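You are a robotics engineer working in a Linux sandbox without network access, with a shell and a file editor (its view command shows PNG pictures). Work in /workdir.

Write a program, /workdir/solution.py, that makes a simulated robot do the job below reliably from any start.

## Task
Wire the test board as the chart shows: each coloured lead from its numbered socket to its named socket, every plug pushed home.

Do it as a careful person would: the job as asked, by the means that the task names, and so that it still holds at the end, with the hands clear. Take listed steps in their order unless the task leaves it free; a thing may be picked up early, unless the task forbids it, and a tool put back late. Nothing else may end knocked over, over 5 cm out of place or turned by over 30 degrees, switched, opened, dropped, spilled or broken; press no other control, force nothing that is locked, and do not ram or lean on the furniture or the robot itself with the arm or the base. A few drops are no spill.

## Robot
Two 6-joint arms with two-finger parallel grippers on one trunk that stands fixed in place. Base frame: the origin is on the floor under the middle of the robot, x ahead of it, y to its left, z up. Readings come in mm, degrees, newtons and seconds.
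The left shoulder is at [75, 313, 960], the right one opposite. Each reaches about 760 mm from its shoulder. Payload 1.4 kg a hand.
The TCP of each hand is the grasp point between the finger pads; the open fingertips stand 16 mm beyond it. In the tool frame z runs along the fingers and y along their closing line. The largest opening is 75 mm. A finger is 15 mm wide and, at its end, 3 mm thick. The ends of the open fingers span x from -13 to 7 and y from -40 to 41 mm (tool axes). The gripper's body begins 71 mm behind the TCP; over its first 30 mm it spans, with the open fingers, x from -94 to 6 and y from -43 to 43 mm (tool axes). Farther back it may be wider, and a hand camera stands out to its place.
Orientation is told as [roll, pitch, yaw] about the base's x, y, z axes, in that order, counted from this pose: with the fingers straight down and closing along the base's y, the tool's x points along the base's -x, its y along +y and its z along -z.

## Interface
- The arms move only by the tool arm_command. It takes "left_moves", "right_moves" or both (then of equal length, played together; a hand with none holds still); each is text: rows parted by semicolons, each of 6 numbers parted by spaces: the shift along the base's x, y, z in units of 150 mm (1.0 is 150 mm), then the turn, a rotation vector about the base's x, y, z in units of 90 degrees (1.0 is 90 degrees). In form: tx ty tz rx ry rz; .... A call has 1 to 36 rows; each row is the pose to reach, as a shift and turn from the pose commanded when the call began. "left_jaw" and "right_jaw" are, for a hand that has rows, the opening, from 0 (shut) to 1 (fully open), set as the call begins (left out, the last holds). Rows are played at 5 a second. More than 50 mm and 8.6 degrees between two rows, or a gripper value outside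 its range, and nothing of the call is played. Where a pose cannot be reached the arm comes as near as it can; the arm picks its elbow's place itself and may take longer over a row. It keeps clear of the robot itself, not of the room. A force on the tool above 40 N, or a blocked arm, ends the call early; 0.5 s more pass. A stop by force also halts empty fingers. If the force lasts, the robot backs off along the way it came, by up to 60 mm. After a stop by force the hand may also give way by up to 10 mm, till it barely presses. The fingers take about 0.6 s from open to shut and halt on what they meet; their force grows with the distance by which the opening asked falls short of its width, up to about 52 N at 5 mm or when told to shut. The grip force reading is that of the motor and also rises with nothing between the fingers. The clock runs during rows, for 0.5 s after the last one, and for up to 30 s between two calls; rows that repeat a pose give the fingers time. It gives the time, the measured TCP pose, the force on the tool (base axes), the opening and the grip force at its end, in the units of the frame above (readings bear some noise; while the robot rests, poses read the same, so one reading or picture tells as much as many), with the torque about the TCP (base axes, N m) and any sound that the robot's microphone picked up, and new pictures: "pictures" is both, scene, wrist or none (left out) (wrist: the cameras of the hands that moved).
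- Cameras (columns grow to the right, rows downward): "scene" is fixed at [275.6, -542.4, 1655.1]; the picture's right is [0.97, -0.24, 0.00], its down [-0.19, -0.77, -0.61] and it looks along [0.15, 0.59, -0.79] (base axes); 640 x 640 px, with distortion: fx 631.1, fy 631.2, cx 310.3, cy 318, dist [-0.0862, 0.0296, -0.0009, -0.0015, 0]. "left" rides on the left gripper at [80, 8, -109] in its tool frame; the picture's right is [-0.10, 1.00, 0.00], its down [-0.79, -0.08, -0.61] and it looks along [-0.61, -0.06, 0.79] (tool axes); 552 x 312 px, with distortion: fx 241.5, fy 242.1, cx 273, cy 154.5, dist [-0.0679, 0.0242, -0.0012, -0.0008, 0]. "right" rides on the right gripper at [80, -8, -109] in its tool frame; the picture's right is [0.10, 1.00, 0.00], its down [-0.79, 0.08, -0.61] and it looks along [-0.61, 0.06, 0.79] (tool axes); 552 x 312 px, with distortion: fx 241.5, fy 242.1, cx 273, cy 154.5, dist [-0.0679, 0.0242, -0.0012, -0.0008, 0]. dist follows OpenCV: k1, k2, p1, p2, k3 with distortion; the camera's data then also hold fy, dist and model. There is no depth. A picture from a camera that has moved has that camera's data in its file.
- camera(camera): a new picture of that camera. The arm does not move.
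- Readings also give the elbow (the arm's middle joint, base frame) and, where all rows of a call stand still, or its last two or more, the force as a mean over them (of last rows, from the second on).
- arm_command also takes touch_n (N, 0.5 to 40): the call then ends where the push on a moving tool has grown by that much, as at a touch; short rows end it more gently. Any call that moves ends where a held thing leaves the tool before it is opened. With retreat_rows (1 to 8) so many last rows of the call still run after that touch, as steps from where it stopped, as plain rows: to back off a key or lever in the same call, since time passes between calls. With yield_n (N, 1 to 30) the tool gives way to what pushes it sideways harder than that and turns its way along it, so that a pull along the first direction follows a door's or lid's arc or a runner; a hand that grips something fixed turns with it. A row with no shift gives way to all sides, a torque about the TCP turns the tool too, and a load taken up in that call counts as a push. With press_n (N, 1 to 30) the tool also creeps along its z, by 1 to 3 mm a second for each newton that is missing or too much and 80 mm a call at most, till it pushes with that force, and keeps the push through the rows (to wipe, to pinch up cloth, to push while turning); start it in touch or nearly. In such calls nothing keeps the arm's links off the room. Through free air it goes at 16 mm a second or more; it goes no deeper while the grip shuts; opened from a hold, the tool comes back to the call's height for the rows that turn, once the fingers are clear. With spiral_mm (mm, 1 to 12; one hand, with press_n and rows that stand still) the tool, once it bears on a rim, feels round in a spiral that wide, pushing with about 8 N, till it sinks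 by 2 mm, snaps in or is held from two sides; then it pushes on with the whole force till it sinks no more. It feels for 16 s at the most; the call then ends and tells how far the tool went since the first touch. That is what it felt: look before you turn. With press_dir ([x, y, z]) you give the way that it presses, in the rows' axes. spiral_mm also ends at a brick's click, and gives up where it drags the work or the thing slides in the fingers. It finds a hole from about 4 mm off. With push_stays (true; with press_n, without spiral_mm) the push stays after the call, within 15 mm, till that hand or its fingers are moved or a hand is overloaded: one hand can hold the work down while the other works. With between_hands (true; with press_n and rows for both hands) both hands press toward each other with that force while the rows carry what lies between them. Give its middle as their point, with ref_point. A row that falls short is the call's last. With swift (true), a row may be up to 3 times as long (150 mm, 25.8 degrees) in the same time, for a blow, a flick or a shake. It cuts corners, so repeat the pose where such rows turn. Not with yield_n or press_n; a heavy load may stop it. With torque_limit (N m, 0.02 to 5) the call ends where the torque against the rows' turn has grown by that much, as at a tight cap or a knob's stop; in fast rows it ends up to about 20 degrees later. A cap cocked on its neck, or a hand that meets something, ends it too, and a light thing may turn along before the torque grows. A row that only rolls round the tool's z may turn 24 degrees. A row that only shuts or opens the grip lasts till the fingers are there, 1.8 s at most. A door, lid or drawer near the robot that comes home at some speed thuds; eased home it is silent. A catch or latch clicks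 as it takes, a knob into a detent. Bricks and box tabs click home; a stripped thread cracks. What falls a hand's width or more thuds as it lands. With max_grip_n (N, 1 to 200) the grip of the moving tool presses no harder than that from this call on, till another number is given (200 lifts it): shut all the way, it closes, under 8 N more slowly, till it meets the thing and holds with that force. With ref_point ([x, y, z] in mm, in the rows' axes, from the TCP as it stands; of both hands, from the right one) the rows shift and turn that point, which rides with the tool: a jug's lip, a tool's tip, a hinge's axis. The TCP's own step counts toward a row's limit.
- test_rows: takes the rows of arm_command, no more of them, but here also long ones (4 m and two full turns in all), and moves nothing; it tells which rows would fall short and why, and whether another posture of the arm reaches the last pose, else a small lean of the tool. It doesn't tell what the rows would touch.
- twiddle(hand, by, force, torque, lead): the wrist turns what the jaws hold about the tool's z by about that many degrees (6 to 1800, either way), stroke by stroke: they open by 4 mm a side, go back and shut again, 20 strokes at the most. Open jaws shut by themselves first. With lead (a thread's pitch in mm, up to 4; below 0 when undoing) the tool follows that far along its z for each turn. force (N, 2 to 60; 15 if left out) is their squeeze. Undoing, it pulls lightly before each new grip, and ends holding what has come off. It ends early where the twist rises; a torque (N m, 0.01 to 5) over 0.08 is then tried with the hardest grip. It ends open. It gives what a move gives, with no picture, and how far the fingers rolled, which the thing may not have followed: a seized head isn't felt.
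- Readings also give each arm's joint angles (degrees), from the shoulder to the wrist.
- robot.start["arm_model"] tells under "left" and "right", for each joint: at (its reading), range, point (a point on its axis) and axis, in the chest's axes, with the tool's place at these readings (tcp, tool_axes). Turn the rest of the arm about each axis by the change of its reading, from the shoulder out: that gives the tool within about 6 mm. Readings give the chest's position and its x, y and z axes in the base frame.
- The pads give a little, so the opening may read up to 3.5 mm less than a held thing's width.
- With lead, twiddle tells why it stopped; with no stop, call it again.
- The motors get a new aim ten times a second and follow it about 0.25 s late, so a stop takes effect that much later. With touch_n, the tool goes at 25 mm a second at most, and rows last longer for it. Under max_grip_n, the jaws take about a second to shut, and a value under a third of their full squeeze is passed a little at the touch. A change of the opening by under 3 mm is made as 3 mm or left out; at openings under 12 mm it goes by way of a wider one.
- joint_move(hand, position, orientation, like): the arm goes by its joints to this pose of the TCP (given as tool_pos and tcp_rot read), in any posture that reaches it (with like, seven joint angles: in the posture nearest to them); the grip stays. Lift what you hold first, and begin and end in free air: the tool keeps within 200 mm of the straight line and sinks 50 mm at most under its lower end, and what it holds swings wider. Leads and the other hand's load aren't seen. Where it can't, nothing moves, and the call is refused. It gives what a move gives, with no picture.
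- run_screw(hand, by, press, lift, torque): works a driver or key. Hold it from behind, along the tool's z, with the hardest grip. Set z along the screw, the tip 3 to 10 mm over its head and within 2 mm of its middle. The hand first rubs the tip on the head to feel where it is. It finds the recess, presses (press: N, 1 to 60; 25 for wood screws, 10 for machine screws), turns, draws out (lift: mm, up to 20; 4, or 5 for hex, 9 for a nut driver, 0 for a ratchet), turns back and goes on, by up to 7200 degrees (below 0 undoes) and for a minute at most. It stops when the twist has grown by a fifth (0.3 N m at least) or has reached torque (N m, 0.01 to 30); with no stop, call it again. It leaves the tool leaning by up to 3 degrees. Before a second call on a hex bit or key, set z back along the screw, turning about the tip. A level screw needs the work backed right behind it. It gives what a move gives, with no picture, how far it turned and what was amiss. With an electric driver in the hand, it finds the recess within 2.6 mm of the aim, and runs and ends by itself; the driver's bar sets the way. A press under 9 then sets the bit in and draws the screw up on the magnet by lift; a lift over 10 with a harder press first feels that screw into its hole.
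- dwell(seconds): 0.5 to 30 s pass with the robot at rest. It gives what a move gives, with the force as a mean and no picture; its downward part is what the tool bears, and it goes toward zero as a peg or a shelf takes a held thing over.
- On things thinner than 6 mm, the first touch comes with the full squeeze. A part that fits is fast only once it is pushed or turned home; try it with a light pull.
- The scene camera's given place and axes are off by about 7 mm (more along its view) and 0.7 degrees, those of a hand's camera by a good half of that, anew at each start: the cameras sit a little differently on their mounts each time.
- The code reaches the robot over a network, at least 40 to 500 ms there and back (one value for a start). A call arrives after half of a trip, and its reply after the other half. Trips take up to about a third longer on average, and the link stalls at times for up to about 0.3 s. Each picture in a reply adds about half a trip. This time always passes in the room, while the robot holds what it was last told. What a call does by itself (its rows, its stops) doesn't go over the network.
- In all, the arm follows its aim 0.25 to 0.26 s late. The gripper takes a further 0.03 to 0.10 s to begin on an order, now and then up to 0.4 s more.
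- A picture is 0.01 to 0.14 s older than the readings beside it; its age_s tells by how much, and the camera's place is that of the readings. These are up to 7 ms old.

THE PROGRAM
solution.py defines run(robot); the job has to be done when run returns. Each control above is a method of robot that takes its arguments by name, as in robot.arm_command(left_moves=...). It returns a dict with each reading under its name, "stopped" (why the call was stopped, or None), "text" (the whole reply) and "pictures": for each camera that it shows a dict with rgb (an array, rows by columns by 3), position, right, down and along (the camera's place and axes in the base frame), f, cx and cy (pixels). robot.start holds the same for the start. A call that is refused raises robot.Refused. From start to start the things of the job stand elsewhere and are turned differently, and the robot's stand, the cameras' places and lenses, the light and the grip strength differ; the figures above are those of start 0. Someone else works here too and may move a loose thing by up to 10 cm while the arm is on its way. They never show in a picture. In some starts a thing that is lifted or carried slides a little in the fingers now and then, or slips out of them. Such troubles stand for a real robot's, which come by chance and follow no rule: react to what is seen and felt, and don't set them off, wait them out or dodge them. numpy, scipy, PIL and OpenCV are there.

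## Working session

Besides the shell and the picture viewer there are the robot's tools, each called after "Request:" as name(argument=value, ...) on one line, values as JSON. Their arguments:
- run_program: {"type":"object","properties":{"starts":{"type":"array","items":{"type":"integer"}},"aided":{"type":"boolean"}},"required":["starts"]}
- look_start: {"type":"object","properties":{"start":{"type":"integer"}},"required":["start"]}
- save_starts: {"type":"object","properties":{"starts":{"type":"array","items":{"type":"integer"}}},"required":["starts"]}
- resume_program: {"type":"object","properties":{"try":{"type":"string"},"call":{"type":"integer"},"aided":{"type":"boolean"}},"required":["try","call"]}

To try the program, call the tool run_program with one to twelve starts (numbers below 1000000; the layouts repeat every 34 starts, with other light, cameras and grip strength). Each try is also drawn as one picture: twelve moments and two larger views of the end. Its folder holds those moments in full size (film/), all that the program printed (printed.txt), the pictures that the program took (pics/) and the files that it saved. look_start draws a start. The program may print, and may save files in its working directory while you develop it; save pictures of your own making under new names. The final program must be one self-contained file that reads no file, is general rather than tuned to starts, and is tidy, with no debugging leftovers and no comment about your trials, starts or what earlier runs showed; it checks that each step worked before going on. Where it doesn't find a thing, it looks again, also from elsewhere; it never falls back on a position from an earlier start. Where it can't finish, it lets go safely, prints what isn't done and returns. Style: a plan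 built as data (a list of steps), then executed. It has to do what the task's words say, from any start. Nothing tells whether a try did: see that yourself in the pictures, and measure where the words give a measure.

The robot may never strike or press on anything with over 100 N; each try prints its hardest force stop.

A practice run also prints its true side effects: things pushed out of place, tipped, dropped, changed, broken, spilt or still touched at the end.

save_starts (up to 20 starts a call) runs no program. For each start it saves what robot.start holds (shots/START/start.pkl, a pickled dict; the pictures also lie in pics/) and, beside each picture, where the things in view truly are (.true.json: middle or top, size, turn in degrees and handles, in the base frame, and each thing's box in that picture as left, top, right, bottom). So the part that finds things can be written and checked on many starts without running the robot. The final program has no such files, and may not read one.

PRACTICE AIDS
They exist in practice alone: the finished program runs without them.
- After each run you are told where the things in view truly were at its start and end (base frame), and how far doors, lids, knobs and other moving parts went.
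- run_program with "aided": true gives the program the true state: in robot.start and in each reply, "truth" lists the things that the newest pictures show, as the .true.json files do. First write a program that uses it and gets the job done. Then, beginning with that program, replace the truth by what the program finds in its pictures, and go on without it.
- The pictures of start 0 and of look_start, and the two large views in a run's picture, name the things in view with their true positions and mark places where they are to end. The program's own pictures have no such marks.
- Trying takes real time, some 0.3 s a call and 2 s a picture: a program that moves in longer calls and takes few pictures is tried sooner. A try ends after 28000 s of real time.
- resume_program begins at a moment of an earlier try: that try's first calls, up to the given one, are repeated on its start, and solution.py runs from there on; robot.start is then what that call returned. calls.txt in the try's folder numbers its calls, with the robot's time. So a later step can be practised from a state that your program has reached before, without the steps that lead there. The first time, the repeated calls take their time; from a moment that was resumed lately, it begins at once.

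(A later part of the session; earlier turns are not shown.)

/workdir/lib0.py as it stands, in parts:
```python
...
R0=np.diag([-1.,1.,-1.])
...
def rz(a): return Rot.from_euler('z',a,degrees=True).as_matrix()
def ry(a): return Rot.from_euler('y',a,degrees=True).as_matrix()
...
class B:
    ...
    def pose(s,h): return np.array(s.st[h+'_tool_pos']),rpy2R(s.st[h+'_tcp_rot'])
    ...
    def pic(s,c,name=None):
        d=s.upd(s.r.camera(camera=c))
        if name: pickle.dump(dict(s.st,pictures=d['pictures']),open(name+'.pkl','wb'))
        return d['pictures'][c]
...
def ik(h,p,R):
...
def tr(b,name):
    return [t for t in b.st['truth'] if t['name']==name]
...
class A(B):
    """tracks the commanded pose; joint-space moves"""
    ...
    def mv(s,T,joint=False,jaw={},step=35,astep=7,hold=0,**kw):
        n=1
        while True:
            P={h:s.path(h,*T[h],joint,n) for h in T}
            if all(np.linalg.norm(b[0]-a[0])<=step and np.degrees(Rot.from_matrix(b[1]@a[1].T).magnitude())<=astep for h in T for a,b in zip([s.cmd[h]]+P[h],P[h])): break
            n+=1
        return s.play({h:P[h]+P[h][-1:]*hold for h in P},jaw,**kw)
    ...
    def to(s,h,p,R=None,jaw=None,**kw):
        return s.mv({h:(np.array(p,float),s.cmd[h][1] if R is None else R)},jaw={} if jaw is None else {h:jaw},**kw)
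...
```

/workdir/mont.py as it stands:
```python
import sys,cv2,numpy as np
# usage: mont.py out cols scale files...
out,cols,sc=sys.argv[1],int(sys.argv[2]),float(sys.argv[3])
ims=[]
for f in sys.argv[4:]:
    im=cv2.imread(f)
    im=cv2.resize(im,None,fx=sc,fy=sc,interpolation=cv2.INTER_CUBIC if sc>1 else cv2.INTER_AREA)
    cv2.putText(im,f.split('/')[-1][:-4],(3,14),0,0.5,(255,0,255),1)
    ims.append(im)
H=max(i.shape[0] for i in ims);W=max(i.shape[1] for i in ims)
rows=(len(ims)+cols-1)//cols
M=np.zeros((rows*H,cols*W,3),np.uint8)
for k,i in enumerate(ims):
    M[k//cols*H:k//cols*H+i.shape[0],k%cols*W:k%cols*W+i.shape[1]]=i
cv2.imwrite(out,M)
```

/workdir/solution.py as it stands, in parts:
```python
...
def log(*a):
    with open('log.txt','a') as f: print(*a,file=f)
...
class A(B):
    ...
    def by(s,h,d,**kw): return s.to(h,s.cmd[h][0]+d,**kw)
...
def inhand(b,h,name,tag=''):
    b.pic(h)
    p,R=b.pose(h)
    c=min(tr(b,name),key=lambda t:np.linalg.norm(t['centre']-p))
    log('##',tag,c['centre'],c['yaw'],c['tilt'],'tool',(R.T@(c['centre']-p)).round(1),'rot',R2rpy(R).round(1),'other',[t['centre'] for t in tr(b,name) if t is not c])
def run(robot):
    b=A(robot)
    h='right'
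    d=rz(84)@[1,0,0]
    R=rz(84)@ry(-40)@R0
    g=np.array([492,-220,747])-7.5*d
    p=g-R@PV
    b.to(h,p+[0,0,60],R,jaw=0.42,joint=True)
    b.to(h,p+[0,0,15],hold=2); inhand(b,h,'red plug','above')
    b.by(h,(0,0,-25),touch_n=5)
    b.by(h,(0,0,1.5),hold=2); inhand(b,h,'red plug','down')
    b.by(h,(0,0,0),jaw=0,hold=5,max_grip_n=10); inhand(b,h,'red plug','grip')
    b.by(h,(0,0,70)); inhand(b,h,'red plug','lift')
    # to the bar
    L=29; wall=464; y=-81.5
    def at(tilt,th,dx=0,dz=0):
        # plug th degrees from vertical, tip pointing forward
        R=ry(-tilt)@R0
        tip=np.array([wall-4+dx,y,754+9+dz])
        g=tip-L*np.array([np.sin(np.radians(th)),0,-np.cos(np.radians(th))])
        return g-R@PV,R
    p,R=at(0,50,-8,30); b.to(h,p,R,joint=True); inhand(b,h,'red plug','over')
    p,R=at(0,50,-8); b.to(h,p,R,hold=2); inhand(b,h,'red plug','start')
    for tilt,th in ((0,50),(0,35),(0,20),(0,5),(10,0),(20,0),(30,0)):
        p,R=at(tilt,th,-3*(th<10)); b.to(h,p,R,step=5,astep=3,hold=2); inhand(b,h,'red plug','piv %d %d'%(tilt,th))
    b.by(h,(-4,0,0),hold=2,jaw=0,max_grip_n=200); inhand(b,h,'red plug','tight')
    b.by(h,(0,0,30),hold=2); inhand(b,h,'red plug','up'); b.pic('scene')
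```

```bash
cd /workdir/runs/011_start0; cut -c1-230 log.txt; ls pics | grep png | tr '\n' ' '; cd /workdir; python3 mont.py v/m1.png 3 0.9 $(ls runs/011_start0/pics/*right.png | sed -n '3p;4p;5p;7p;9p;11p;13p;15p;16p')
```

```text
right t 3.6 pos [489.0, -233.0, 815.6] err [-1.5  1.5  0.2] F [3.5, -1.2, -0.6] w 31.3 q [-0.7, 40.4, 0.0, 90.7, 44.2, 50.5, -82.7]  
right t 5.4 pos [490.2, -233.7, 769.6] err [-0.3  0.8 -0.8] F [-0.25, 0.27, 1.32] w 31.3 q [-0.8, 45.8, 0.0, 93.0, 36.5, 50.5, -82.8]  
## above [492.0, -220.0, 747.0] -6.0 90 tool [ 3.8 -0.3 26.2] rot [ -0.1 -39.7  83.8] other [[450.0, -218.0, 749.0]]
right t 8.1 pos [489.8, -233.1, 755.6] err [0. 0. 0.] F [-3.1, 0.1, 0.0] w 31.3 q [-0.9, 47.8, 0.0, 93.1, 34.7, 50.0, -82.9] stopped in row 1 (right hand): the force on the tool changed by as much as was asked; the commanded pose 
right t 9.7 pos [491.1, -234.4, 758.2] err [ 1.3 -1.3  1.1] F [-1.16, 0.29, -0.22] w 31.3 q [-1.1, 47.8, 0.0, 92.4, 35.7, 49.9, -83.6]  
## down [492.0, -220.0, 747.0] -6.0 90 tool [-3.8  0.6 17.9] rot [  0.1 -40.2  84. ] other [[450.0, -218.0, 749.0]]
right t 13.8 pos [489.8, -233.9, 757.8] err [ 0.  -0.8  0.7] F [2.63, -0.5, -0.03] w 15.4 q [-1.0, 47.6, 0.0, 93.0, 35.3, 49.9, -83.6]  
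## grip [491.0, -220.0, 747.0] -7.0 90 tool [-3.7  0.2 17.3] rot [  0.  -40.2  84.1] other [[450.0, -218.0, 749.0]]
right t 15.9 pos [492.0, -233.9, 828.4] err [ 2.2 -0.8  1.3] F [0.1, -0.1, -3.1] w 15.4 q [-1.0, 40.0, 0.0, 88.4, 47.5, 49.9, -83.6]  
## lift [493.0, -220.0, 818.0] -7.0 90 tool [-3.9  0.4 16.9] rot [  0.  -40.2  84.1] other [[450.0, -218.0, 747.0]]
right t 20.6 pos [431.6, -81.7, 826.1] err [ 1.8 -0.2  3.5] F [-5.1, -2.0, -0.3] w 15.4 q [27.6, 50.7, 0.0, 67.1, 62.1, 89.6, 26.8]  
## over [436.0, -83.0, 807.0] -89.0 50 tool [-4.4 -1.5 19.1] rot [0.5 0.  0.8] other [[438.0, -168.0, 747.0]]
right t 22.9 pos [431.1, -80.3, 798.2] err [1.3 1.2 5.6] F [-0.95, -0.99, 1.4] w 15.4 q [27.8, 53.1, 0.0, 69.3, 57.6, 89.7, 27.2]  
## start [436.0, -83.0, 779.0] -90.0 50 tool [-4.9 -2.9 19.2] rot [0.3 0.2 0.6] other [[433.0, -162.0, 747.0]]
right t 25.3 pos [439.3, -80.3, 796.0] err [1.5 1.2 3.4] F [-5.63, -2.4, 0.38] w 15.4 q [27.3, 54.7, 0.0, 66.7, 58.4, 89.7, 27.1]  
## piv 0 50 [443.0, -81.0, 777.0] -90.0 50 tool [-3.7 -0.8 19. ] rot [ 0.4 -0.1  0.2] other [[433.0, -161.0, 747.0]]
right t 27.8 pos [442.6, -81.6, 800.2] err [-0.8 -0.1  2.4] F [-5.31, -1.81, -0.55] w 15.4 q [27.0, 55.7, 0.0, 63.9, 60.7, 89.7, 26.9]  
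## piv 0 35 [446.0, -82.0, 781.0] -90.0 50 tool [-3.5 -0.5 19.2] rot [0.2 0.4 0.1] other [[433.0, -161.0, 747.0]]
right t 30.4 pos [444.0, -83.6, 804.4] err [-6.1 -2.1  3.1] F [-8.5, -2.67, 0.16] w 15.4 q [26.6, 56.8, 0.0, 61.1, 63.6, 89.5, 26.5]  
## piv 0 20 [446.0, -84.0, 785.0] -90.0 49 tool [-2.5 -0.3 19.3] rot [-0.2  1.5  0.1] other [[433.0, -161.0, 747.0]]
right t 32.7 pos [444.8, -84.0, 806.3] err [-9.7 -2.5  3.4] F [-9.29, -3.24, 0.0] w 15.4 q [26.5, 57.9, 0.0, 58.6, 65.8, 89.3, 26.4]  
## piv 0 5 [447.0, -85.0, 787.0] -90.0 48 tool [-3.  -0.9 19.2] rot [-0.4  2.4  0.1] other [[433.0, -161.0, 747.0]]
right t 35.5 pos [441.2, -85.2, 802.9] err [-13.9  -3.7   0.1] F [-0.06, 1.25, -1.51] w 15.4 q [27.9, 48.6, 0.0, 75.5, 50.6, 93.0, 27.1]  
## piv 10 0 [445.0, -86.0, 784.0] -89.0 56 tool [-1.8 -0.8 19.2] rot [-0.2 -6.   0.7] other [[433.0, -161.0, 747.0]]
right t 38.5 pos [437.4, -85.7, 800.7] err [-15.8  -4.2  -1.6] F [2.09, 2.84, -1.62] w 15.4 q [29.9, 40.7, 0.0, 90.3, 35.7, 97.8, 27.7]  
## piv 20 0 [444.0, -86.0, 783.0] -89.0 65 tool [-1.7 -0.3 18.8] rot [ -0.6 -15.4   1.3] other [[433.0, -161.0, 747.0]]
right t 41.4 pos [434.4, -85.9, 796.9] err [-17.1  -4.4  -4.6] F [1.08, 2.63, -1.32] w 15.4 q [32.2, 34.7, 0.0, 103.4, 20.4, 103.4, 28.2]  
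## piv 30 0 [443.0, -87.0, 780.0] -88.0 75 tool [-0.6 -1.  19. ] rot [ -1.  -25.1   1.7] other [[431.0, -159.0, 747.0]]
right t 43.7 pos [433.8, -85.6, 797.5] err [-13.7  -4.1  -4. ] F [2.2, 2.09, -1.57] w 14.8 q [32.4, 34.0, 0.0, 104.7, 18.9, 103.7, 28.3]  
## tight [443.0, -87.0, 781.0] -89.0 76 tool [-1.  -1.4 18.9] rot [ -0.8 -26.1   1.5] other [[431.0, -159.0, 747.0]]
right t 46.0 pos [445.9, -81.3, 832.1] err [-1.6  0.2  0.6] F [0.66, -0.09, -2.42] w 14.8 q [32.4, 30.3, 0.0, 102.6, 21.4, 104.8, 28.3]  
## up [456.0, -82.0, 817.0] -89.0 79 tool [-1.4 -0.9 18.1] rot [  0.2 -29.4   0.7] other [[432.0, -158.0, 747.0]]
000_left.png 000_right.png 000_scene.png 004_right.png 007_right.png 010_right.png 012_right.png 015_right.png 017_right.png 019_right.png 022_right.png 024_right.png 027_right.png 029_right.png 032_right.png 035_right.png 037_right.png 039_right.png 041_scene.png 
```

View /workdir/v/m1.png

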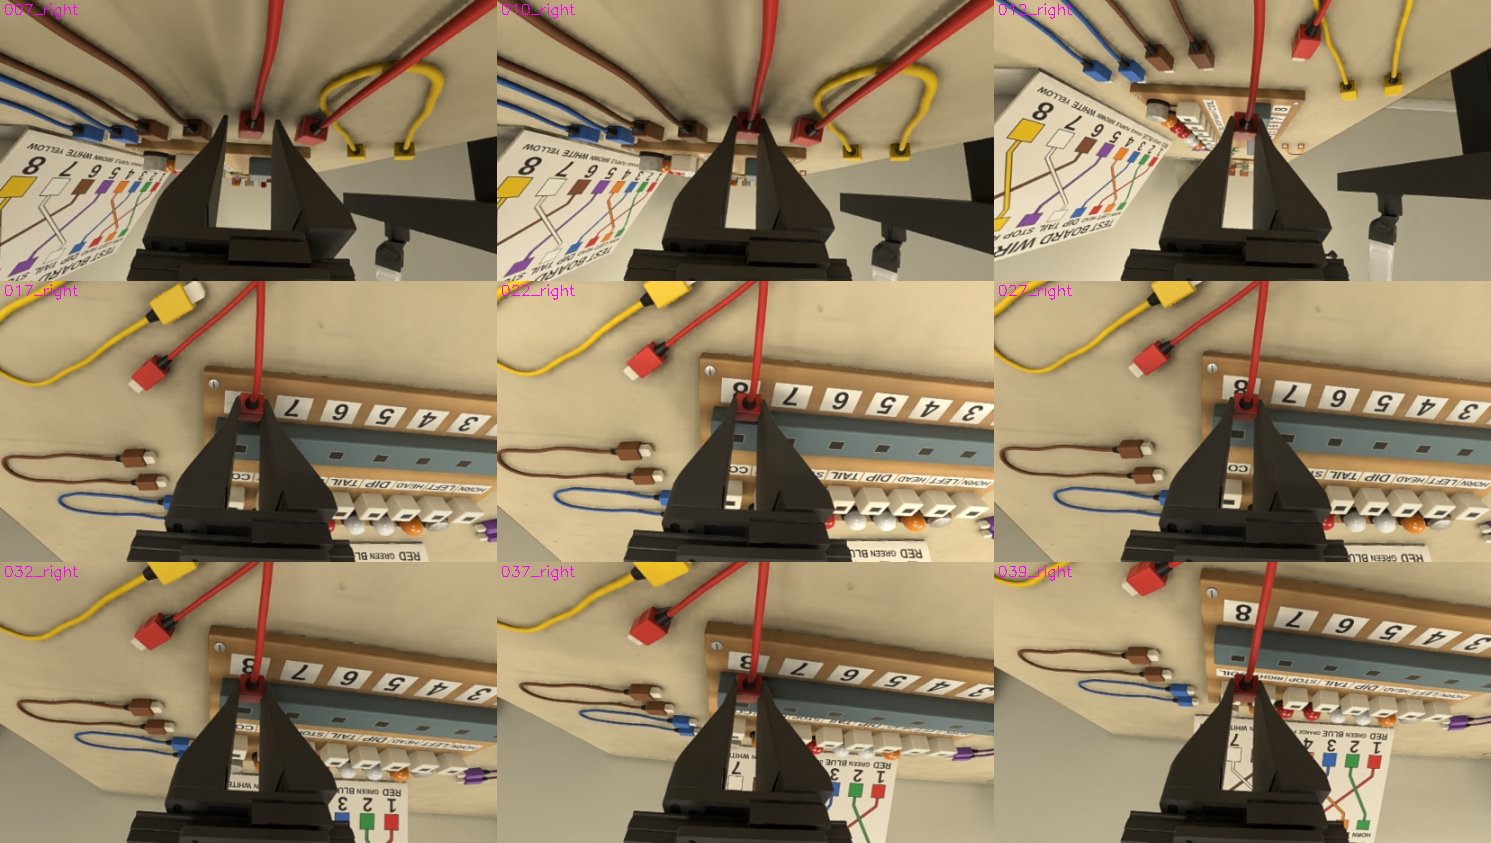

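```bash
cd /workdir; python3 - <<'E'
s=open('solution.py').read()
s=s.replace("tip=np.array([wall-4+dx,y,754+9+dz])","tip=np.array([wall-4+dx,y,754+9+dz-3])")
s=s.replace("    for tilt,th in ((0,50)","    b.by(h,(0,0,0),jaw=0,hold=5,max_grip_n=2); inhand(b,h,'red plug','light'); log(b.st[h+'_grasp_force'])\n    for tilt,th in ((0,50)")
s=s.replace("g=np.array([492,-220,747])-7.5*d","g=np.array([492,-220,747])-5*d")
open('solution.py','w').write(s)
E
cat > show.sh <<'E'
#!/bin/bash
d=$(ls -d /workdir/runs/* | tail -n 1); echo $d; grep -E "${1:-.}" $d/log.txt | cut -c1-${2:-200}
E
chmod +x show.sh
```

```text
(no output)
```

Request:
run_program(starts=[0], aided=true)

```text
start 0: the program ran to its end; ended at 51 s after 35 calls; force stops 0; side effects: tb red lead b is still touched; picture: runs/012_start0/film.png
truly, at the start (base frame, mm): red lead middle [463.0, -318.0, 744.0]; red plug middle [450.0, -218.0, 749.0], turned -4.0 degrees; red plug middle [492.0, -220.0, 747.0], turned -6.0 degrees; green lead middle [576.0, 424.0, 745.0]; green plug middle [532.0, 328.0, 747.0], turned 164.0 degrees; green plug middle [572.0, 329.0, 747.0], turned 162.0 degrees; blue lead middle [646.0, -258.0, 743.0]; blue plug middle [618.0, -162.0, 747.0], turned 4.0 degrees; blue plug middle [660.0, -159.0, 747.0], turned 5.0 degrees; orange lead middle [344.0, 314.0, 743.0]; orange plug middle [349.0, 213.0, 747.0], turned -165.0 degrees; orange plug middle [389.0, 224.0, 747.0], turned -165.0 degrees; purple lead middle [598.0, 425.0, 744.0]; purple plug middle [642.0, 331.0, 747.0], turned -147.0 degrees; purple plug middle [671.0, 360.0, 747.0], turned -147.0 degrees; brown lead middle [572.0, -289.0, 743.0]
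truly, at the end (base frame, mm): red lead middle [370.0, -78.0, 772.0]; red plug middle [429.0, -159.0, 747.0], turned -150.0 degrees; red plug middle [457.0, -83.0, 812.0], turned -89.0 degrees; green lead middle [576.0, 424.0, 745.0]; green plug middle [532.0, 328.0, 747.0], turned 164.0 degrees; green plug middle [572.0, 329.0, 747.0], turned 162.0 degrees; blue lead middle [646.0, -258.0, 743.0]; blue plug middle [618.0, -162.0, 747.0], turned 4.0 degrees; blue plug middle [660.0, -159.0, 747.0], turned 5.0 degrees; orange lead middle [344.0, 314.0, 743.0]; orange plug middle [349.0, 213.0, 747.0], turned -165.0 degrees; orange plug middle [389.0, 224.0, 747.0], turned -165.0 degrees; purple lead middle [598.0, 425.0, 744.0]; purple plug middle [642.0, 331.0, 747.0], turned -147.0 degrees; purple plug middle [671.0, 360.0, 747.0], turned -147.0 degrees; brown lead middle [572.0, -289.0, 743.0]
```

```bash
cd /workdir; ./show.sh . 130 | tail -n 26
```

```text
## lift [493.0, -220.0, 817.0] -6.0 90 tool [-2.3  0.  16.2] rot [  0.2 -40.1  83.9] other [[450.0, -218.0, 747.0]]
right t 20.6 pos [431.3, -81.6, 822.4] err [ 1.5 -0.1  2.8] F [-5.6, -3.8, -0.5] w 15.4 q [27.8, 50.9, 0.0, 67.5, 61.5, 89.9, 26.6
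## over [435.0, -83.0, 805.0] -88.0 50 tool [-3.6 -1.5 17.4] rot [ 0.2 -0.1  1.1] other [[437.0, -170.0, 749.0]]
right t 22.9 pos [430.7, -80.8, 795.4] err [0.9 0.7 5.8] F [-0.5, -0.68, 1.18] w 15.4 q [27.9, 53.2, 0.0, 69.6, 57.3, 89.8, 26.7] 
## start [434.0, -83.0, 778.0] -89.0 49 tool [-3.3 -2.3 17.4] rot [0.1 0.2 1.2] other [[431.0, -166.0, 747.0]]
right t 25.7 pos [429.8, -82.1, 792.6] err [ 0.  -0.6  3. ] F [1.62, 0.92, -0.13] w 15.4 q [27.8, 53.5, 0.0, 69.9, 57.1, 89.9, 27.
## light [433.0, -84.0, 775.0] -89.0 49 tool [-3.3 -1.9 17.6] rot [-0.1  0.4  0.8] other [[429.0, -164.0, 747.0]]
5.9
right t 28.8 pos [439.0, -80.8, 792.7] err [1.2 0.7 3.1] F [-5.65, -3.05, 0.49] w 15.6 q [27.5, 55.1, 0.0, 66.7, 58.1, 90.1, 26.9]
## piv 0 50 [442.0, -82.0, 775.0] -89.0 50 tool [-3.  -1.2 17.7] rot [-0.1 -0.1  0.5] other [[429.0, -163.0, 747.0]]
right t 31.4 pos [443.4, -81.8, 797.5] err [ 0.  -0.3  2.7] F [-6.21, -2.63, 0.07] w 15.6 q [27.1, 55.7, 0.0, 64.4, 59.9, 90.1, 26
## piv 0 35 [446.0, -82.0, 780.0] -89.0 49 tool [-2.6 -0.2 17.5] rot [-0.1  0.   0.3] other [[429.0, -162.0, 747.0]]
right t 33.8 pos [444.7, -83.3, 801.5] err [-5.4 -1.8  3.2] F [-7.69, -2.75, 0.1] w 15.6 q [26.9, 57.0, 0.0, 61.2, 63.0, 90.1, 26.
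## piv 0 20 [446.0, -84.0, 784.0] -89.0 48 tool [-1.6 -0.5 17.5] rot [-0.6  1.   0.2] other [[429.0, -162.0, 747.0]]
right t 36.2 pos [446.0, -84.0, 803.0] err [-8.5 -2.5  3.1] F [-9.36, -2.97, -0.13] w 15.6 q [26.6, 58.1, 0.0, 59.0, 64.9, 89.8, 2
## piv 0 5 [447.0, -84.0, 785.0] -90.0 46 tool [-1.6  0.2 18. ] rot [-0.7  1.9  0.2] other [[429.0, -161.0, 747.0]]
right t 39.2 pos [442.9, -84.5, 800.1] err [-12.2  -3.    0.3] F [0.69, 1.11, -1.83] w 15.6 q [27.9, 48.8, 0.0, 75.9, 49.6, 93.0, 
## piv 10 0 [445.0, -85.0, 782.0] -89.0 53 tool [-0.1 -0.5 18.2] rot [-0.1 -6.4  0.8] other [[429.0, -161.0, 747.0]]
right t 42.0 pos [439.7, -85.0, 797.5] err [-13.5  -3.5  -1.8] F [2.13, 3.15, -1.58] w 15.6 q [29.9, 40.9, 0.0, 90.7, 34.3, 98.0, 
## piv 20 0 [444.0, -86.0, 780.0] -89.0 60 tool [ 0.7 -0.9 18. ] rot [ -0.5 -16.1   1.4] other [[429.0, -161.0, 747.0]]
right t 45.0 pos [436.6, -85.0, 793.8] err [-14.9  -3.5  -4.7] F [1.23, 2.92, -1.89] w 15.6 q [32.2, 35.4, 0.0, 103.1, 19.7, 103.4
## piv 30 0 [443.0, -86.0, 777.0] -88.0 69 tool [ 1.5 -0.9 17.9] rot [ -1.  -25.4   1.7] other [[428.0, -161.0, 747.0]]
right t 47.4 pos [435.9, -85.4, 794.5] err [-11.6  -3.9  -4. ] F [2.4, 2.58, -1.86] w 14.8 q [32.4, 34.7, 0.0, 104.4, 18.4, 104.0,
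## tight [443.0, -86.0, 778.0] -89.0 70 tool [ 1.  -0.5 17.9] rot [ -1.  -26.3   1.6] other [[428.0, -161.0, 747.0]]
right t 49.7 pos [448.4, -82.3, 827.9] err [ 0.9 -0.8 -0.6] F [0.28, 0.53, -1.95] w 14.8 q [32.2, 31.3, 0.0, 101.9, 21.4, 105.1, 2
## up [457.0, -83.0, 812.0] -89.0 73 tool [ 0.3 -0.7 18.1] rot [ -0.3 -29.3   0.7] other [[429.0, -159.0, 747.0]]
```

```bash
cd /workdir; python3 - <<'E'
s=open('solution.py').read()
s=s.replace("hold=5,max_grip_n=10)","hold=12,max_grip_n=2)")
i=s.index("    b.by(h,(0,0,0),jaw=0,hold=5,max_grip_n=2); inhand(b,h,'red plug','light')")
j=s.index("    b.by(h,(-4,0,0)")
s=s[:i]+"""    log(b.st[h+'_grasp_force'])
    b.by(h,(0,0,-3))
    for k in range(9):
        b.by(h,(5,0,1.2),hold=2); inhand(b,h,'red plug','piv %d'%k); log(b.st[h+'_grasp_force'])
"""+s[j:]
open('solution.py','w').write(s)
E
```

```text
(no output)
```

Request:
run_program(starts=[0], aided=true)

```text
start 0: the program ran to its end; ended at 52 s after 38 calls; force stops 0; side effects: tb red lead b is still touched; picture: runs/013_start0/film.png
truly, at the start (base frame, mm): red lead middle [463.0, -318.0, 744.0]; red plug middle [450.0, -218.0, 749.0], turned -4.0 degrees; red plug middle [492.0, -220.0, 747.0], turned -6.0 degrees; green lead middle [576.0, 424.0, 745.0]; green plug middle [532.0, 328.0, 747.0], turned 164.0 degrees; green plug middle [572.0, 329.0, 747.0], turned 162.0 degrees; blue lead middle [646.0, -258.0, 743.0]; blue plug middle [618.0, -162.0, 747.0], turned 4.0 degrees; blue plug middle [660.0, -159.0, 747.0], turned 5.0 degrees; orange lead middle [344.0, 314.0, 743.0]; orange plug middle [349.0, 213.0, 747.0], turned -165.0 degrees; orange plug middle [389.0, 224.0, 747.0], turned -165.0 degrees; purple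 lead middle [598.0, 425.0, 744.0]; purple plug middle [642.0, 331.0, 747.0], turned -147.0 degrees; purple plug middle [671.0, 360.0, 747.0], turned -147.0 degrees; brown lead middle [572.0, -289.0, 743.0]
truly, at the end (base frame, mm): red lead middle [403.0, -63.0, 814.0]; red plug middle [441.0, -153.0, 750.0], turned -70.0 degrees; red plug middle [460.0, -83.0, 806.0], turned -90.0 degrees; green lead middle [576.0, 424.0, 745.0]; green plug middle [532.0, 328.0, 747.0], turned 164.0 degrees; green plug middle [572.0, 329.0, 747.0], turned 162.0 degrees; blue lead middle [646.0, -258.0, 743.0]; blue plug middle [618.0, -162.0, 747.0], turned 4.0 degrees; blue plug middle [660.0, -159.0, 747.0], turned 5.0 degrees; orange lead middle [344.0, 314.0, 743.0]; orange plug middle [349.0, 213.0, 747.0], turned -165.0 degrees; orange plug middle [389.0, 224.0, 747.0], turned -165.0 degrees; purple lead middle [598.0, 425.0, 744.0]; purple plug middle [642.0, 331.0, 747.0], turned -147.0 degrees; purple plug middle [671.0, 360.0, 747.0], turned -147.0 degrees; brown lead middle [572.0, -289.0, 743.0]
```

```bash
cd /workdir; ./show.sh . 105 | tail -n 42
```

```text
## down [492.0, -220.0, 747.0] -6.0 90 tool [-1.9 -0.5 14.3] rot [  0.3 -40.5  83.4] other [[450.0, -218.
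right t 15.2 pos [491.6, -232.0, 758.2] err [ 1.7 -2.1  0.9] F [2.66, -0.61, 0.51] w 15.8 q [-0.7, 47.7, 
## grip [493.0, -220.0, 747.0] -6.0 90 tool [-2.  -0.1 16.4] rot [ -0.1 -40.3  84. ] other [[450.0, -218.
right t 17.3 pos [491.7, -232.2, 828.1] err [ 1.8 -2.3  0.8] F [-2.5, 0.2, -1.6] w 15.8 q [-0.8, 40.0, 0.
## lift [493.0, -220.0, 817.0] -6.0 90 tool [-2.2 -0.1 16.4] rot [  0.3 -40.3  83.8] other [[450.0, -218.
right t 22.0 pos [431.7, -82.4, 822.9] err [ 1.9 -0.9  3.3] F [-5.3, -3.6, -0.5] w 15.8 q [27.5, 51.2, 0.
## over [434.0, -84.0, 805.0] -89.0 49 tool [-2.4 -1.8 17.9] rot [0.5 0.4 0.9] other [[435.0, -174.0, 749
right t 24.2 pos [431.2, -81.3, 794.4] err [1.4 0.2 4.8] F [-0.51, -0.87, 1.14] w 15.8 q [27.6, 53.8, 0.0
## start [434.0, -84.0, 776.0] -89.0 49 tool [-3.  -2.8 18.4] rot [0.2 0.7 0.8] other [[428.0, -169.0, 74
2.7
right t 26.1 pos [431.2, -81.1, 791.0] err [1.4 0.4 4.4] F [-0.2, -0.5, 1.3] w 15.8 q [27.7, 54.2, 0.0, 6
right t 27.7 pos [436.7, -81.0, 790.5] err [1.9 0.5 2.7] F [-6.21, -3.14, 0.67] w 15.8 q [27.4, 55.1, 0.0
## piv 0 [439.0, -81.0, 772.0] -89.0 49 tool [-2.5 -0.1 18.5] rot [0.3 0.5 0.5] other [[427.0, -167.0, 74
2.4
right t 30.0 pos [440.6, -81.6, 790.8] err [ 0.8 -0.1  1.8] F [-5.22, -2.1, 0.94] w 15.8 q [27.1, 56.0, 0
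## piv 1 [442.0, -82.0, 772.0] -90.0 49 tool [-1.6 -0.5 18.8] rot [0.3 0.5 0.3] other [[426.0, -166.0, 74
2.3
right t 32.3 pos [444.7, -82.3, 792.5] err [-0.1 -0.8  2.3] F [-6.61, -2.14, 0.51] w 15.8 q [26.8, 57.0, 
## piv 2 [446.0, -83.0, 774.0] -90.0 49 tool [-1.5 -0.8 18.5] rot [0.2 0.7 0.2] other [[426.0, -165.0, 74
2.1
right t 34.6 pos [446.2, -83.3, 793.6] err [-3.6 -1.8  2.2] F [-7.75, -2.7, 0.13] w 15.8 q [26.6, 58.0, 0
## piv 3 [447.0, -84.0, 775.0] -90.0 47 tool [-1.3 -0.7 18.6] rot [-0.1  1.4  0.2] other [[426.0, -165.0,
2.3
right t 36.8 pos [448.4, -83.5, 796.2] err [-6.4 -2.   3.6] F [-6.44, -2.21, 0.18] w 15.8 q [26.4, 59.1, 
## piv 4 [448.0, -84.0, 777.0] -90.0 42 tool [-0.2 -0.4 19.2] rot [-0.2  1.9  0.2] other [[427.0, -165.0,
2.4
right t 39.0 pos [453.6, -84.0, 798.4] err [-6.2 -2.5  4.6] F [-7.93, -2.76, 0.5] w 15.8 q [26.0, 60.5, 0
## piv 5 [450.0, -84.0, 779.0] -90.0 32 tool [ 2.9  0.1 19.5] rot [-0.2  2.1  0.2] other [[427.0, -163.0,
2.1
right t 41.4 pos [457.3, -83.6, 798.9] err [-7.5 -2.1  3.9] F [-8.05, -3.36, 0.33] w 15.8 q [25.9, 61.8, 
## piv 6 [452.0, -84.0, 779.0] -90.0 25 tool [ 4.5 -0.3 20.1] rot [-0.3  2.3  0.2] other [[438.0, -156.0,
2.3
right t 43.7 pos [462.0, -84.2, 800.2] err [-7.8 -2.7  4. ] F [-8.59, -2.93, 0.28] w 15.8 q [25.6, 63.2, 
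## piv 7 [455.0, -85.0, 781.0] -90.0 13 tool [ 6.2 -0.7 19.5] rot [-0.2  2.3  0.2] other [[439.0, -155.0,
3.0
right t 46.0 pos [468.3, -83.9, 801.1] err [-6.5 -2.4  3.7] F [-9.02, -3.14, 0.28] w 15.8 q [25.3, 65.2, 
## piv 8 [457.0, -84.0, 781.0] -90.0 1 tool [10.5  0.  20.5] rot [-0.2  2.2  0.2] other [[440.0, -153.0, 
2.9
right t 48.3 pos [467.2, -82.8, 797.5] err [-3.6 -1.3  0.1] F [7.11, 3.54, -1.02] w 14.8 q [25.5, 64.4, 0
## tight [457.0, -85.0, 777.0] -90.0 1 tool [ 9.6 -2.1 20.8] rot [-0.1  1.7  0.5] other [[440.0, -153.0, 
right t 50.5 pos [469.8, -82.3, 826.7] err [-1.  -0.8 -0.7] F [-1.25, -0.89, -1.61] w 14.8 q [25.5, 62.8,
## up [460.0, -83.0, 806.0] -90.0 0 tool [ 9.4 -0.7 20.9] rot [0.2 1.  0.5] other [[441.0, -153.0, 750.0]
```

```bash
cd /workdir; python3 - <<'E'
import cv2,glob,numpy as np
fs=sorted(glob.glob('runs/013_start0/pics/*right.png'))
sel=[fs[i] for i in (4,10,12,13,15,17)]
ims=[cv2.resize(cv2.imread(f)[80:200,215:345],None,fx=4,fy=4,interpolation=cv2.INTER_CUBIC) for f in sel]
cv2.imwrite('v/m1.png',np.vstack([np.hstack(ims[:3]),np.hstack(ims[3:])]))
E
```

```text
(no output)
```

View /workdir/v/m1.png

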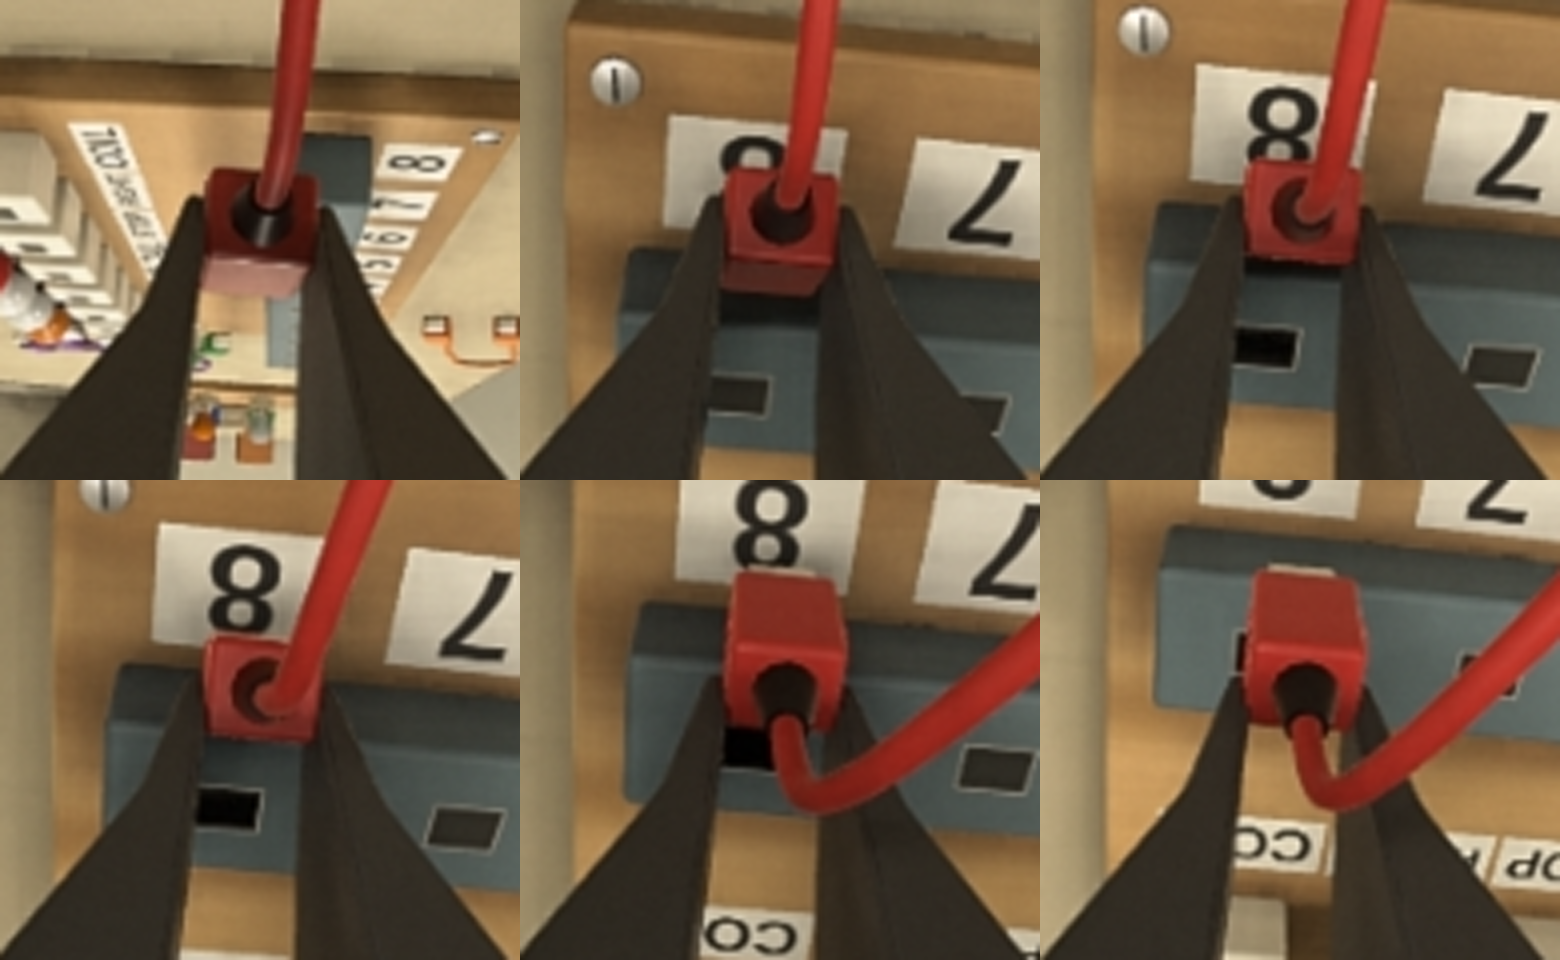

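```bash
cd /workdir
python3 - <<'E'
from lib0 import *
B_=np.load('boards.npy'); print(B_.shape); print(B_[:,:2].round().astype(int).tolist())
named={1:3,2:1,3:4,4:2,5:6,6:8,7:5,8:7}
for tilt in (30,40,50):
    R=ry(-tilt)@R0
    def ok(h,x,y):
        return all(ik(h,np.array([x,y,z])-R@[0,0,9],R)[1]>3 for z in (793,825))
    both=0;tot=0;none=0;lay=set()
    for i,(x,y,a) in enumerate(B_):
        for k,n in named.items():
            ys,yn=y+(4.5-k)*42,y+(4.5-n)*42
            o={h:(ok(h,x,ys) and ok(h,x+45,ys),ok(h,x+95,yn)) for h in('left','right')}
            tot+=1
            if (o['left'][0] and o['right'][1]) or (o['left'][1] and o['right'][0]): both+=1
            else: lay.add(i)
            if not any(v[0] for v in o.values()) or not any(v[1] for v in o.values()): none+=1
    print(tilt,both,tot,none,len(lay))
    for y in range(-200,341,60):
        xs=[x for x in range(250,800,5) if ok('left',x,y)]
        print('  y',y,(xs[0],xs[-1]) if xs else None,end='')
    print()
E
```

```text
(34, 3)
[[484, 52], [404, 94], [398, 56], [408, 110], [340, 176], [428, 78], [470, 32], [424, 126], [370, 14], [366, -2], [496, 16], [366, 62], [476, 128], [420, 38], [484, 170], [446, 2], [412, -28], [420, -50], [420, -18], [370, 72], [480, 56], [426, 100], [490, 18], [424, -34], [394, 124], [474, 14], [364, 164], [464, 128], [436, 112], [376, 104], [378, 90], [378, 102], [412, 44], [426, -10]]
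30 167 272 2 32
  y -200 (250, 310)  y -140 (250, 435)  y -80 (250, 510)  y -20 (250, 565)  y 40 (250, 600)  y 100 (250, 630)  y 160 (250, 650)  y 220 (250, 665)  y 280 (250, 670)  y 340 (250, 670)
40 204 272 0 26
  y -200 (250, 370)  y -140 (250, 485)  y -80 (250, 560)  y -20 (250, 610)  y 40 (250, 645)  y 100 (250, 675)  y 160 (250, 695)  y 220 (260, 705)  y 280 (290, 715)  y 340 (285, 710)
50 239 272 0 16
  y -200 (250, 430)  y -140 (250, 535)  y -80 (250, 605)  y -20 (250, 650)  y 40 (250, 690)  y 100 (250, 715)  y 160 (250, 735)  y 220 (315, 745)  y 280 (340, 750)  y 340 (335, 750)
```

```bash
cd /workdir
cp lib0.py solution.py; cat >> solution.py <<'E'
PV=np.array([0,0,9.])
def ori(yaw,tilt): return rz(yaw)@ry(-tilt)@R0
def plugs(b,h,name='red plug'):
    b.pic(h); T=sorted(tr(b,name),key=lambda t:t['centre'][2]); log('##',[(t['centre'],t['yaw'],t['tilt']) for t in T]); return T
def settle(b,h,p,R,n=2,**kw):
    b.to(h,p,R,hold=2,**kw)
    for i in range(n):
        e=p-b.pose(h)[0]
        if np.linalg.norm(e)<1: break
        b.by(h,e*.8,hold=2)
def wrap(a,m=180): return (a+m/2)%m-m/2
def grab(b,h,holder,yaw0,tilt,up,jaw,force):
    # h takes the lowest dangling plug, `up` mm above its middle
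    t=plugs(b,h)[0]
    e=wrap(t['yaw']+90-yaw0); log('yaw err',e)
    turn=-np.clip(e,-45,45)
    p,R=b.cmd[holder]; b.to(holder,p,rz(turn)@R,hold=5)
    t=plugs(b,h)[0]
    R=ori(yaw0+wrap(t['yaw']+90-yaw0),tilt)
    g=np.array(t['centre'])+[0,0,up]
    back=R[:,2]*[1,1,0]; back/=np.linalg.norm(back)
    b.to(h,g-R@PV-50*back,R,jaw=jaw,joint=True,hold=2)
    t=plugs(b,h)[0]; g=np.array(t['centre'])+[0,0,up]
    settle(b,h,g-R@PV,R); plugs(b,h)
    b.by(h,(0,0,0),jaw=0,hold=12,max_grip_n=force); plugs(b,h)
def run(robot):
    b=A(robot)
    h='right'
    R=rz(-96)@R0
    b.to(h,(485,-296,830),R,jaw=0.3,joint=True)
    b.to(h,(485,-296,770))
    b.by(h,(0,0,-30),touch_n=5)
    b.by(h,(0,0,0),jaw=0,hold=4)
    b.by(h,(0,0,200))
    b.to(h,(440,-200,1180),ori(10,50),joint=True)
    b.mv({h:((420,0,1260),ori(40,90)),'left':((330,90,990),ori(-40,70))},joint=True,hold=5)
    grab(b,'left','right',-40,70,6.5,.5,2)
    b.pic('scene')
    pa,Ra=b.cmd['left']
    f=Ra[:,2]*[1,1,0]; f/=np.linalg.norm(f)
    b.to('right',pa+200*f+[0,0,80],ori(20,90),hold=2); plugs(b,'left'); b.pic('scene')
    b.by('right',(0,0,0),jaw=.5,hold=8); plugs(b,'left'); b.pic('scene')
    b.to('right',(340,-110,1000),ori(40,90),joint=True)
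    b.to('left',(420,30,1250),ori(-40,80),joint=True,hold=5)
    grab(b,'right','left',45,90,55,.4,200)
    b.pic('scene')
E
```

```text
(no output)
```

Request:
run_program(starts=[0], aided=true)

```text
start 0: the program ran to its end; ended at 74 s after 38 calls; force stops 0; side effects: tb red lead a is still touched; picture: runs/014_start0/film.png
truly, at the start (base frame, mm): red lead middle [463.0, -318.0, 744.0]; red plug middle [450.0, -218.0, 749.0], turned -4.0 degrees; red plug middle [492.0, -220.0, 747.0], turned -6.0 degrees; green lead middle [576.0, 424.0, 745.0]; green plug middle [532.0, 328.0, 747.0], turned 164.0 degrees; green plug middle [572.0, 329.0, 747.0], turned 162.0 degrees; blue lead middle [646.0, -258.0, 743.0]; blue plug middle [618.0, -162.0, 747.0], turned 4.0 degrees; blue plug middle [660.0, -159.0, 747.0], turned 5.0 degrees; orange lead middle [344.0, 314.0, 743.0]; orange plug middle [349.0, 213.0, 747.0], turned -165.0 degrees; orange plug middle [389.0, 224.0, 747.0], turned -165.0 degrees; purple lead middle [598.0, 425.0, 744.0]; purple plug middle [642.0, 331.0, 747.0], turned -147.0 degrees; purple plug middle [671.0, 360.0, 747.0], turned -147.0 degrees; brown lead middle [572.0, -289.0, 743.0]
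truly, at the end (base frame, mm): red lead middle [440.0, 0.0, 1154.0]; red plug middle [422.0, 29.0, 1241.0], turned -176.0 degrees; red plug middle [420.0, -4.0, 984.0], turned -16.0 degrees; green lead middle [576.0, 424.0, 745.0]; green plug middle [532.0, 328.0, 747.0], turned 164.0 degrees; green plug middle [572.0, 329.0, 747.0], turned 162.0 degrees; blue lead middle [646.0, -258.0, 743.0]; blue plug middle [618.0, -162.0, 747.0], turned 4.0 degrees; blue plug middle [660.0, -159.0, 747.0], turned 5.0 degrees; orange lead middle [344.0, 314.0, 743.0]; orange plug middle [349.0, 213.0, 747.0], turned -165.0 degrees; orange plug middle [389.0, 224.0, 747.0], turned -165.0 degrees; purple lead middle [598.0, 425.0, 744.0]; purple plug middle [642.0, 331.0, 747.0], turned -147.0 degrees; purple plug middle [671.0, 360.0, 747.0], turned -147.0 degrees; brown lead middle [572.0, -289.0, 743.0]
```

```bash
cd /workdir; ./show.sh . 150 | tail -n 50
```

```text
/workdir/runs/014_start0
right t 3.6 pos [483.6, -294.1, 830.9] err [-1.4  1.9  0.9] F [-5.4, -0.2, -0.2] w 22.3 q [-5.2, 39.3, 0.0, 86.1, 54.7, 90.0, 90.2]  
right t 5.0 pos [485.0, -295.3, 769.2] err [ 0.   0.7 -0.8] F [-3.7, 0.7, 1.7] w 22.3 q [-5.3, 45.9, 0.0, 90.1, 44.2, 90.0, 90.3]  
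right t 7.0 pos [484.8, -295.5, 755.3] err [0. 0. 0.] F [4.1, -0.5, 0.8] w 22.3 q [-5.4, 47.6, 0.0, 90.6, 42.0, 89.7, 90.3] stopped in row 1 (right ha
right t 9.2 pos [484.8, -295.7, 755.4] err [ 0.  -0.2  0.1] F [3.11, -0.39, 0.59] w 1.9 q [-5.4, 47.5, 0.0, 90.6, 42.0, 89.8, 90.4]  
right t 11.4 pos [483.6, -295.6, 951.6] err [-1.2 -0.1 -3.7] F [-1.4, -0.6, -3.1] w 1.9 q [-5.5, 34.7, 0.0, 65.7, 79.9, 89.8, 90.6]  
right t 16.0 pos [440.1, -201.7, 1178.2] err [ 0.1 -1.7 -1.8] F [2.5, 1.1, 2.3] w 1.8 q [15.8, 2.7, 0.0, 66.1, 62.0, 94.1, 4.2]  
right t 21.1 pos [420.8, -0.2, 1258.0] err [ 0.8 -0.2 -2. ] F [2.0, 1.64, 2.17] w 1.8 q [39.6, -6.3, 0.0, 90.9, 6.1, 89.7, 0.5]  
left t 21.1 pos [330.9, 91.7, 990.3] err [0.9 1.7 0.3] F [1.86, -1.66, 1.1] w 75.0 q [36.1, -29.2, 0.0, 150.2, -10.5, 86.6, -1.5]  
## [([462.0, -19.0, 1035.0], 149.0, 1), ([441.0, 4.0, 1180.0], 133.0, 13)]
yaw err -81.0
right t 25.2 pos [419.9, -0.3, 1261.4] err [-0.1 -0.3  1.4] F [-3.33, -1.17, -3.36] w 1.8 q [21.2, 8.3, 0.0, 76.2, 5.0, 26.4, 0.8]  
## [([453.0, 10.0, 1036.0], -170.0, 2), ([432.0, 19.0, 1186.0], 173.0, 13)]
left t 28.7 pos [442.3, 67.7, 1047.9] err [-0.5  0.1  2.3] F [-3.61, 0.0, -1.39] w 37.9 q [14.7, 8.8, 0.0, 101.3, 20.0, 31.9, -35.7]  
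## [([451.0, 19.0, 1035.0], -162.0, 3), ([431.0, 21.0, 1186.0], -178.0, 13)]
left t 31.2 pos [446.0, 26.1, 1045.3] err [-3.5 -1.2  0.7] F [-4.38, 1.24, -1.21] w 37.9 q [20.4, 12.2, 0.0, 98.8, 14.8, 35.5, -30.5]  
left t 32.9 pos [450.5, 27.5, 1044.4] err [-1.9 -0.8  0.4] F [-5.05, 0.41, -1.55] w 37.9 q [20.0, 12.9, 0.0, 98.1, 14.8, 35.5, -30.6]  
## [([450.0, 23.0, 1034.0], -156.0, 3), ([430.0, 22.0, 1186.0], -172.0, 13)]
left t 38.7 pos [450.6, 27.6, 1045.0] err [-1.8 -0.7  1. ] F [-0.84, 0.03, -0.09] w 16.1 q [20.0, 13.0, 0.0, 97.8, 15.2, 35.5, -30.6]  
## [([452.0, 29.0, 1034.0], -172.0, 5), ([431.0, 21.0, 1186.0], -176.0, 13)]
right t 43.5 pos [487.8, -168.4, 1122.5] err [ 0.7  0.2 -1.5] F [0.17, -0.32, 2.03] w 1.6 q [15.1, -13.0, 0.0, 128.2, -25.0, 84.7, 0.3]  
## [([452.0, 29.0, 1034.0], -172.0, 5), ([493.0, -149.0, 1047.0], -109.0, 14)]
right t 48.0 pos [488.1, -169.6, 1122.1] err [ 1.  -1.  -1.9] F [0.6, 0.62, 1.6] w 37.6 q [14.9, -13.0, 0.0, 128.4, -25.4, 84.5, 0.4]  
## [([480.0, -70.0, 797.0], 3.0, 31), ([452.0, 29.0, 1034.0], -171.0, 5)]
right t 51.7 pos [341.5, -111.1, 1002.5] err [ 1.5 -1.1  2.5] F [3.2, 1.3, -0.3] w 37.6 q [27.8, -28.1, 0.0, 167.5, -49.4, 77.8, 0.6]  
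left t 55.3 pos [419.8, 29.0, 1249.4] err [-0.2 -1.  -0.6] F [0.94, -0.21, -1.24] w 15.9 q [35.3, -5.0, 0.0, 82.1, 23.3, 85.2, -1.1]  
## [([439.0, 4.0, 979.0], 24.0, 21), ([424.0, 28.0, 1234.0], -132.0, 4)]
yaw err 69.0
left t 59.4 pos [420.3, 29.8, 1251.0] err [ 0.3 -0.2  1. ] F [-3.88, 0.01, -3.93] w 15.9 q [18.3, 13.8, 0.0, 57.6, 41.5, 25.7, -20.7]  
## [([422.0, -4.0, 984.0], -16.0, 20), ([422.0, 28.0, 1241.0], -176.0, 7)]
right t 62.5 pos [406.3, -60.8, 1040.9] err [ 0.6 -0.1  1.9] F [-2.24, -0.13, 0.02] w 29.7 q [14.7, 1.7, 0.0, 136.1, -48.7, 30.6, 1.0]  
## [([422.0, -4.0, 984.0], -16.0, 20), ([422.0, 29.0, 1241.0], -176.0, 7)]
right t 65.0 pos [416.3, -11.7, 1044.1] err [-3.2  1.   5.1] F [-3.15, -0.74, -0.14] w 29.7 q [22.3, 6.8, 0.0, 130.0, -47.9, 37.8, 1.1]  
right t 66.6 pos [419.3, -12.8, 1036.6] err [-2.8  0.6  1.7] F [-3.57, -1.02, 0.74] w 29.7 q [21.9, 8.0, 0.0, 129.9, -48.3, 37.7, 1.1]  
right t 68.2 pos [419.6, -11.9, 1037.8] err [-2.7  1.4  1. ] F [-2.47, -1.06, -0.65] w 29.7 q [22.0, 8.0, 0.0, 129.7, -48.3, 37.7, 1.1]  
## [([423.0, -4.0, 984.0], -16.0, 21), ([422.0, 29.0, 1241.0], -176.0, 7)]
right t 72.6 pos [420.5, -12.0, 1039.2] err [-1.8  1.3  2.4] F [-2.13, -0.75, -0.59] w 0.0 q [22.0, 8.0, 0.0, 129.5, -48.3, 37.7, 0.9]  
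## [([420.0, -4.0, 984.0], -16.0, 20), ([422.0, 29.0, 1241.0], -176.0, 7)]
```

```bash
cd /workdir; ls runs/014_start0/pics/*.png | xargs -n1 basename | tr '\n' ' '; python3 mont.py v/m1.png 3 0.9 $(ls runs/014_start0/pics/*{left,right}.png | grep -v 000_ | sort | sed -n '1p;2p;3p;5p;6p;7p;8p;10p;11p'); python3 mont.py v/m2.png 2 1.0 $(ls runs/014_start0/pics/*scene.png | grep -v 000_)
```

```text
000_left.png 000_right.png 000_scene.png 011_left.png 013_left.png 016_left.png 019_left.png 022_left.png 023_scene.png 025_left.png 026_scene.png 028_left.png 029_scene.png 033_right.png 035_right.png 038_right.png 043_right.png 045_right.png 046_scene.png 
```

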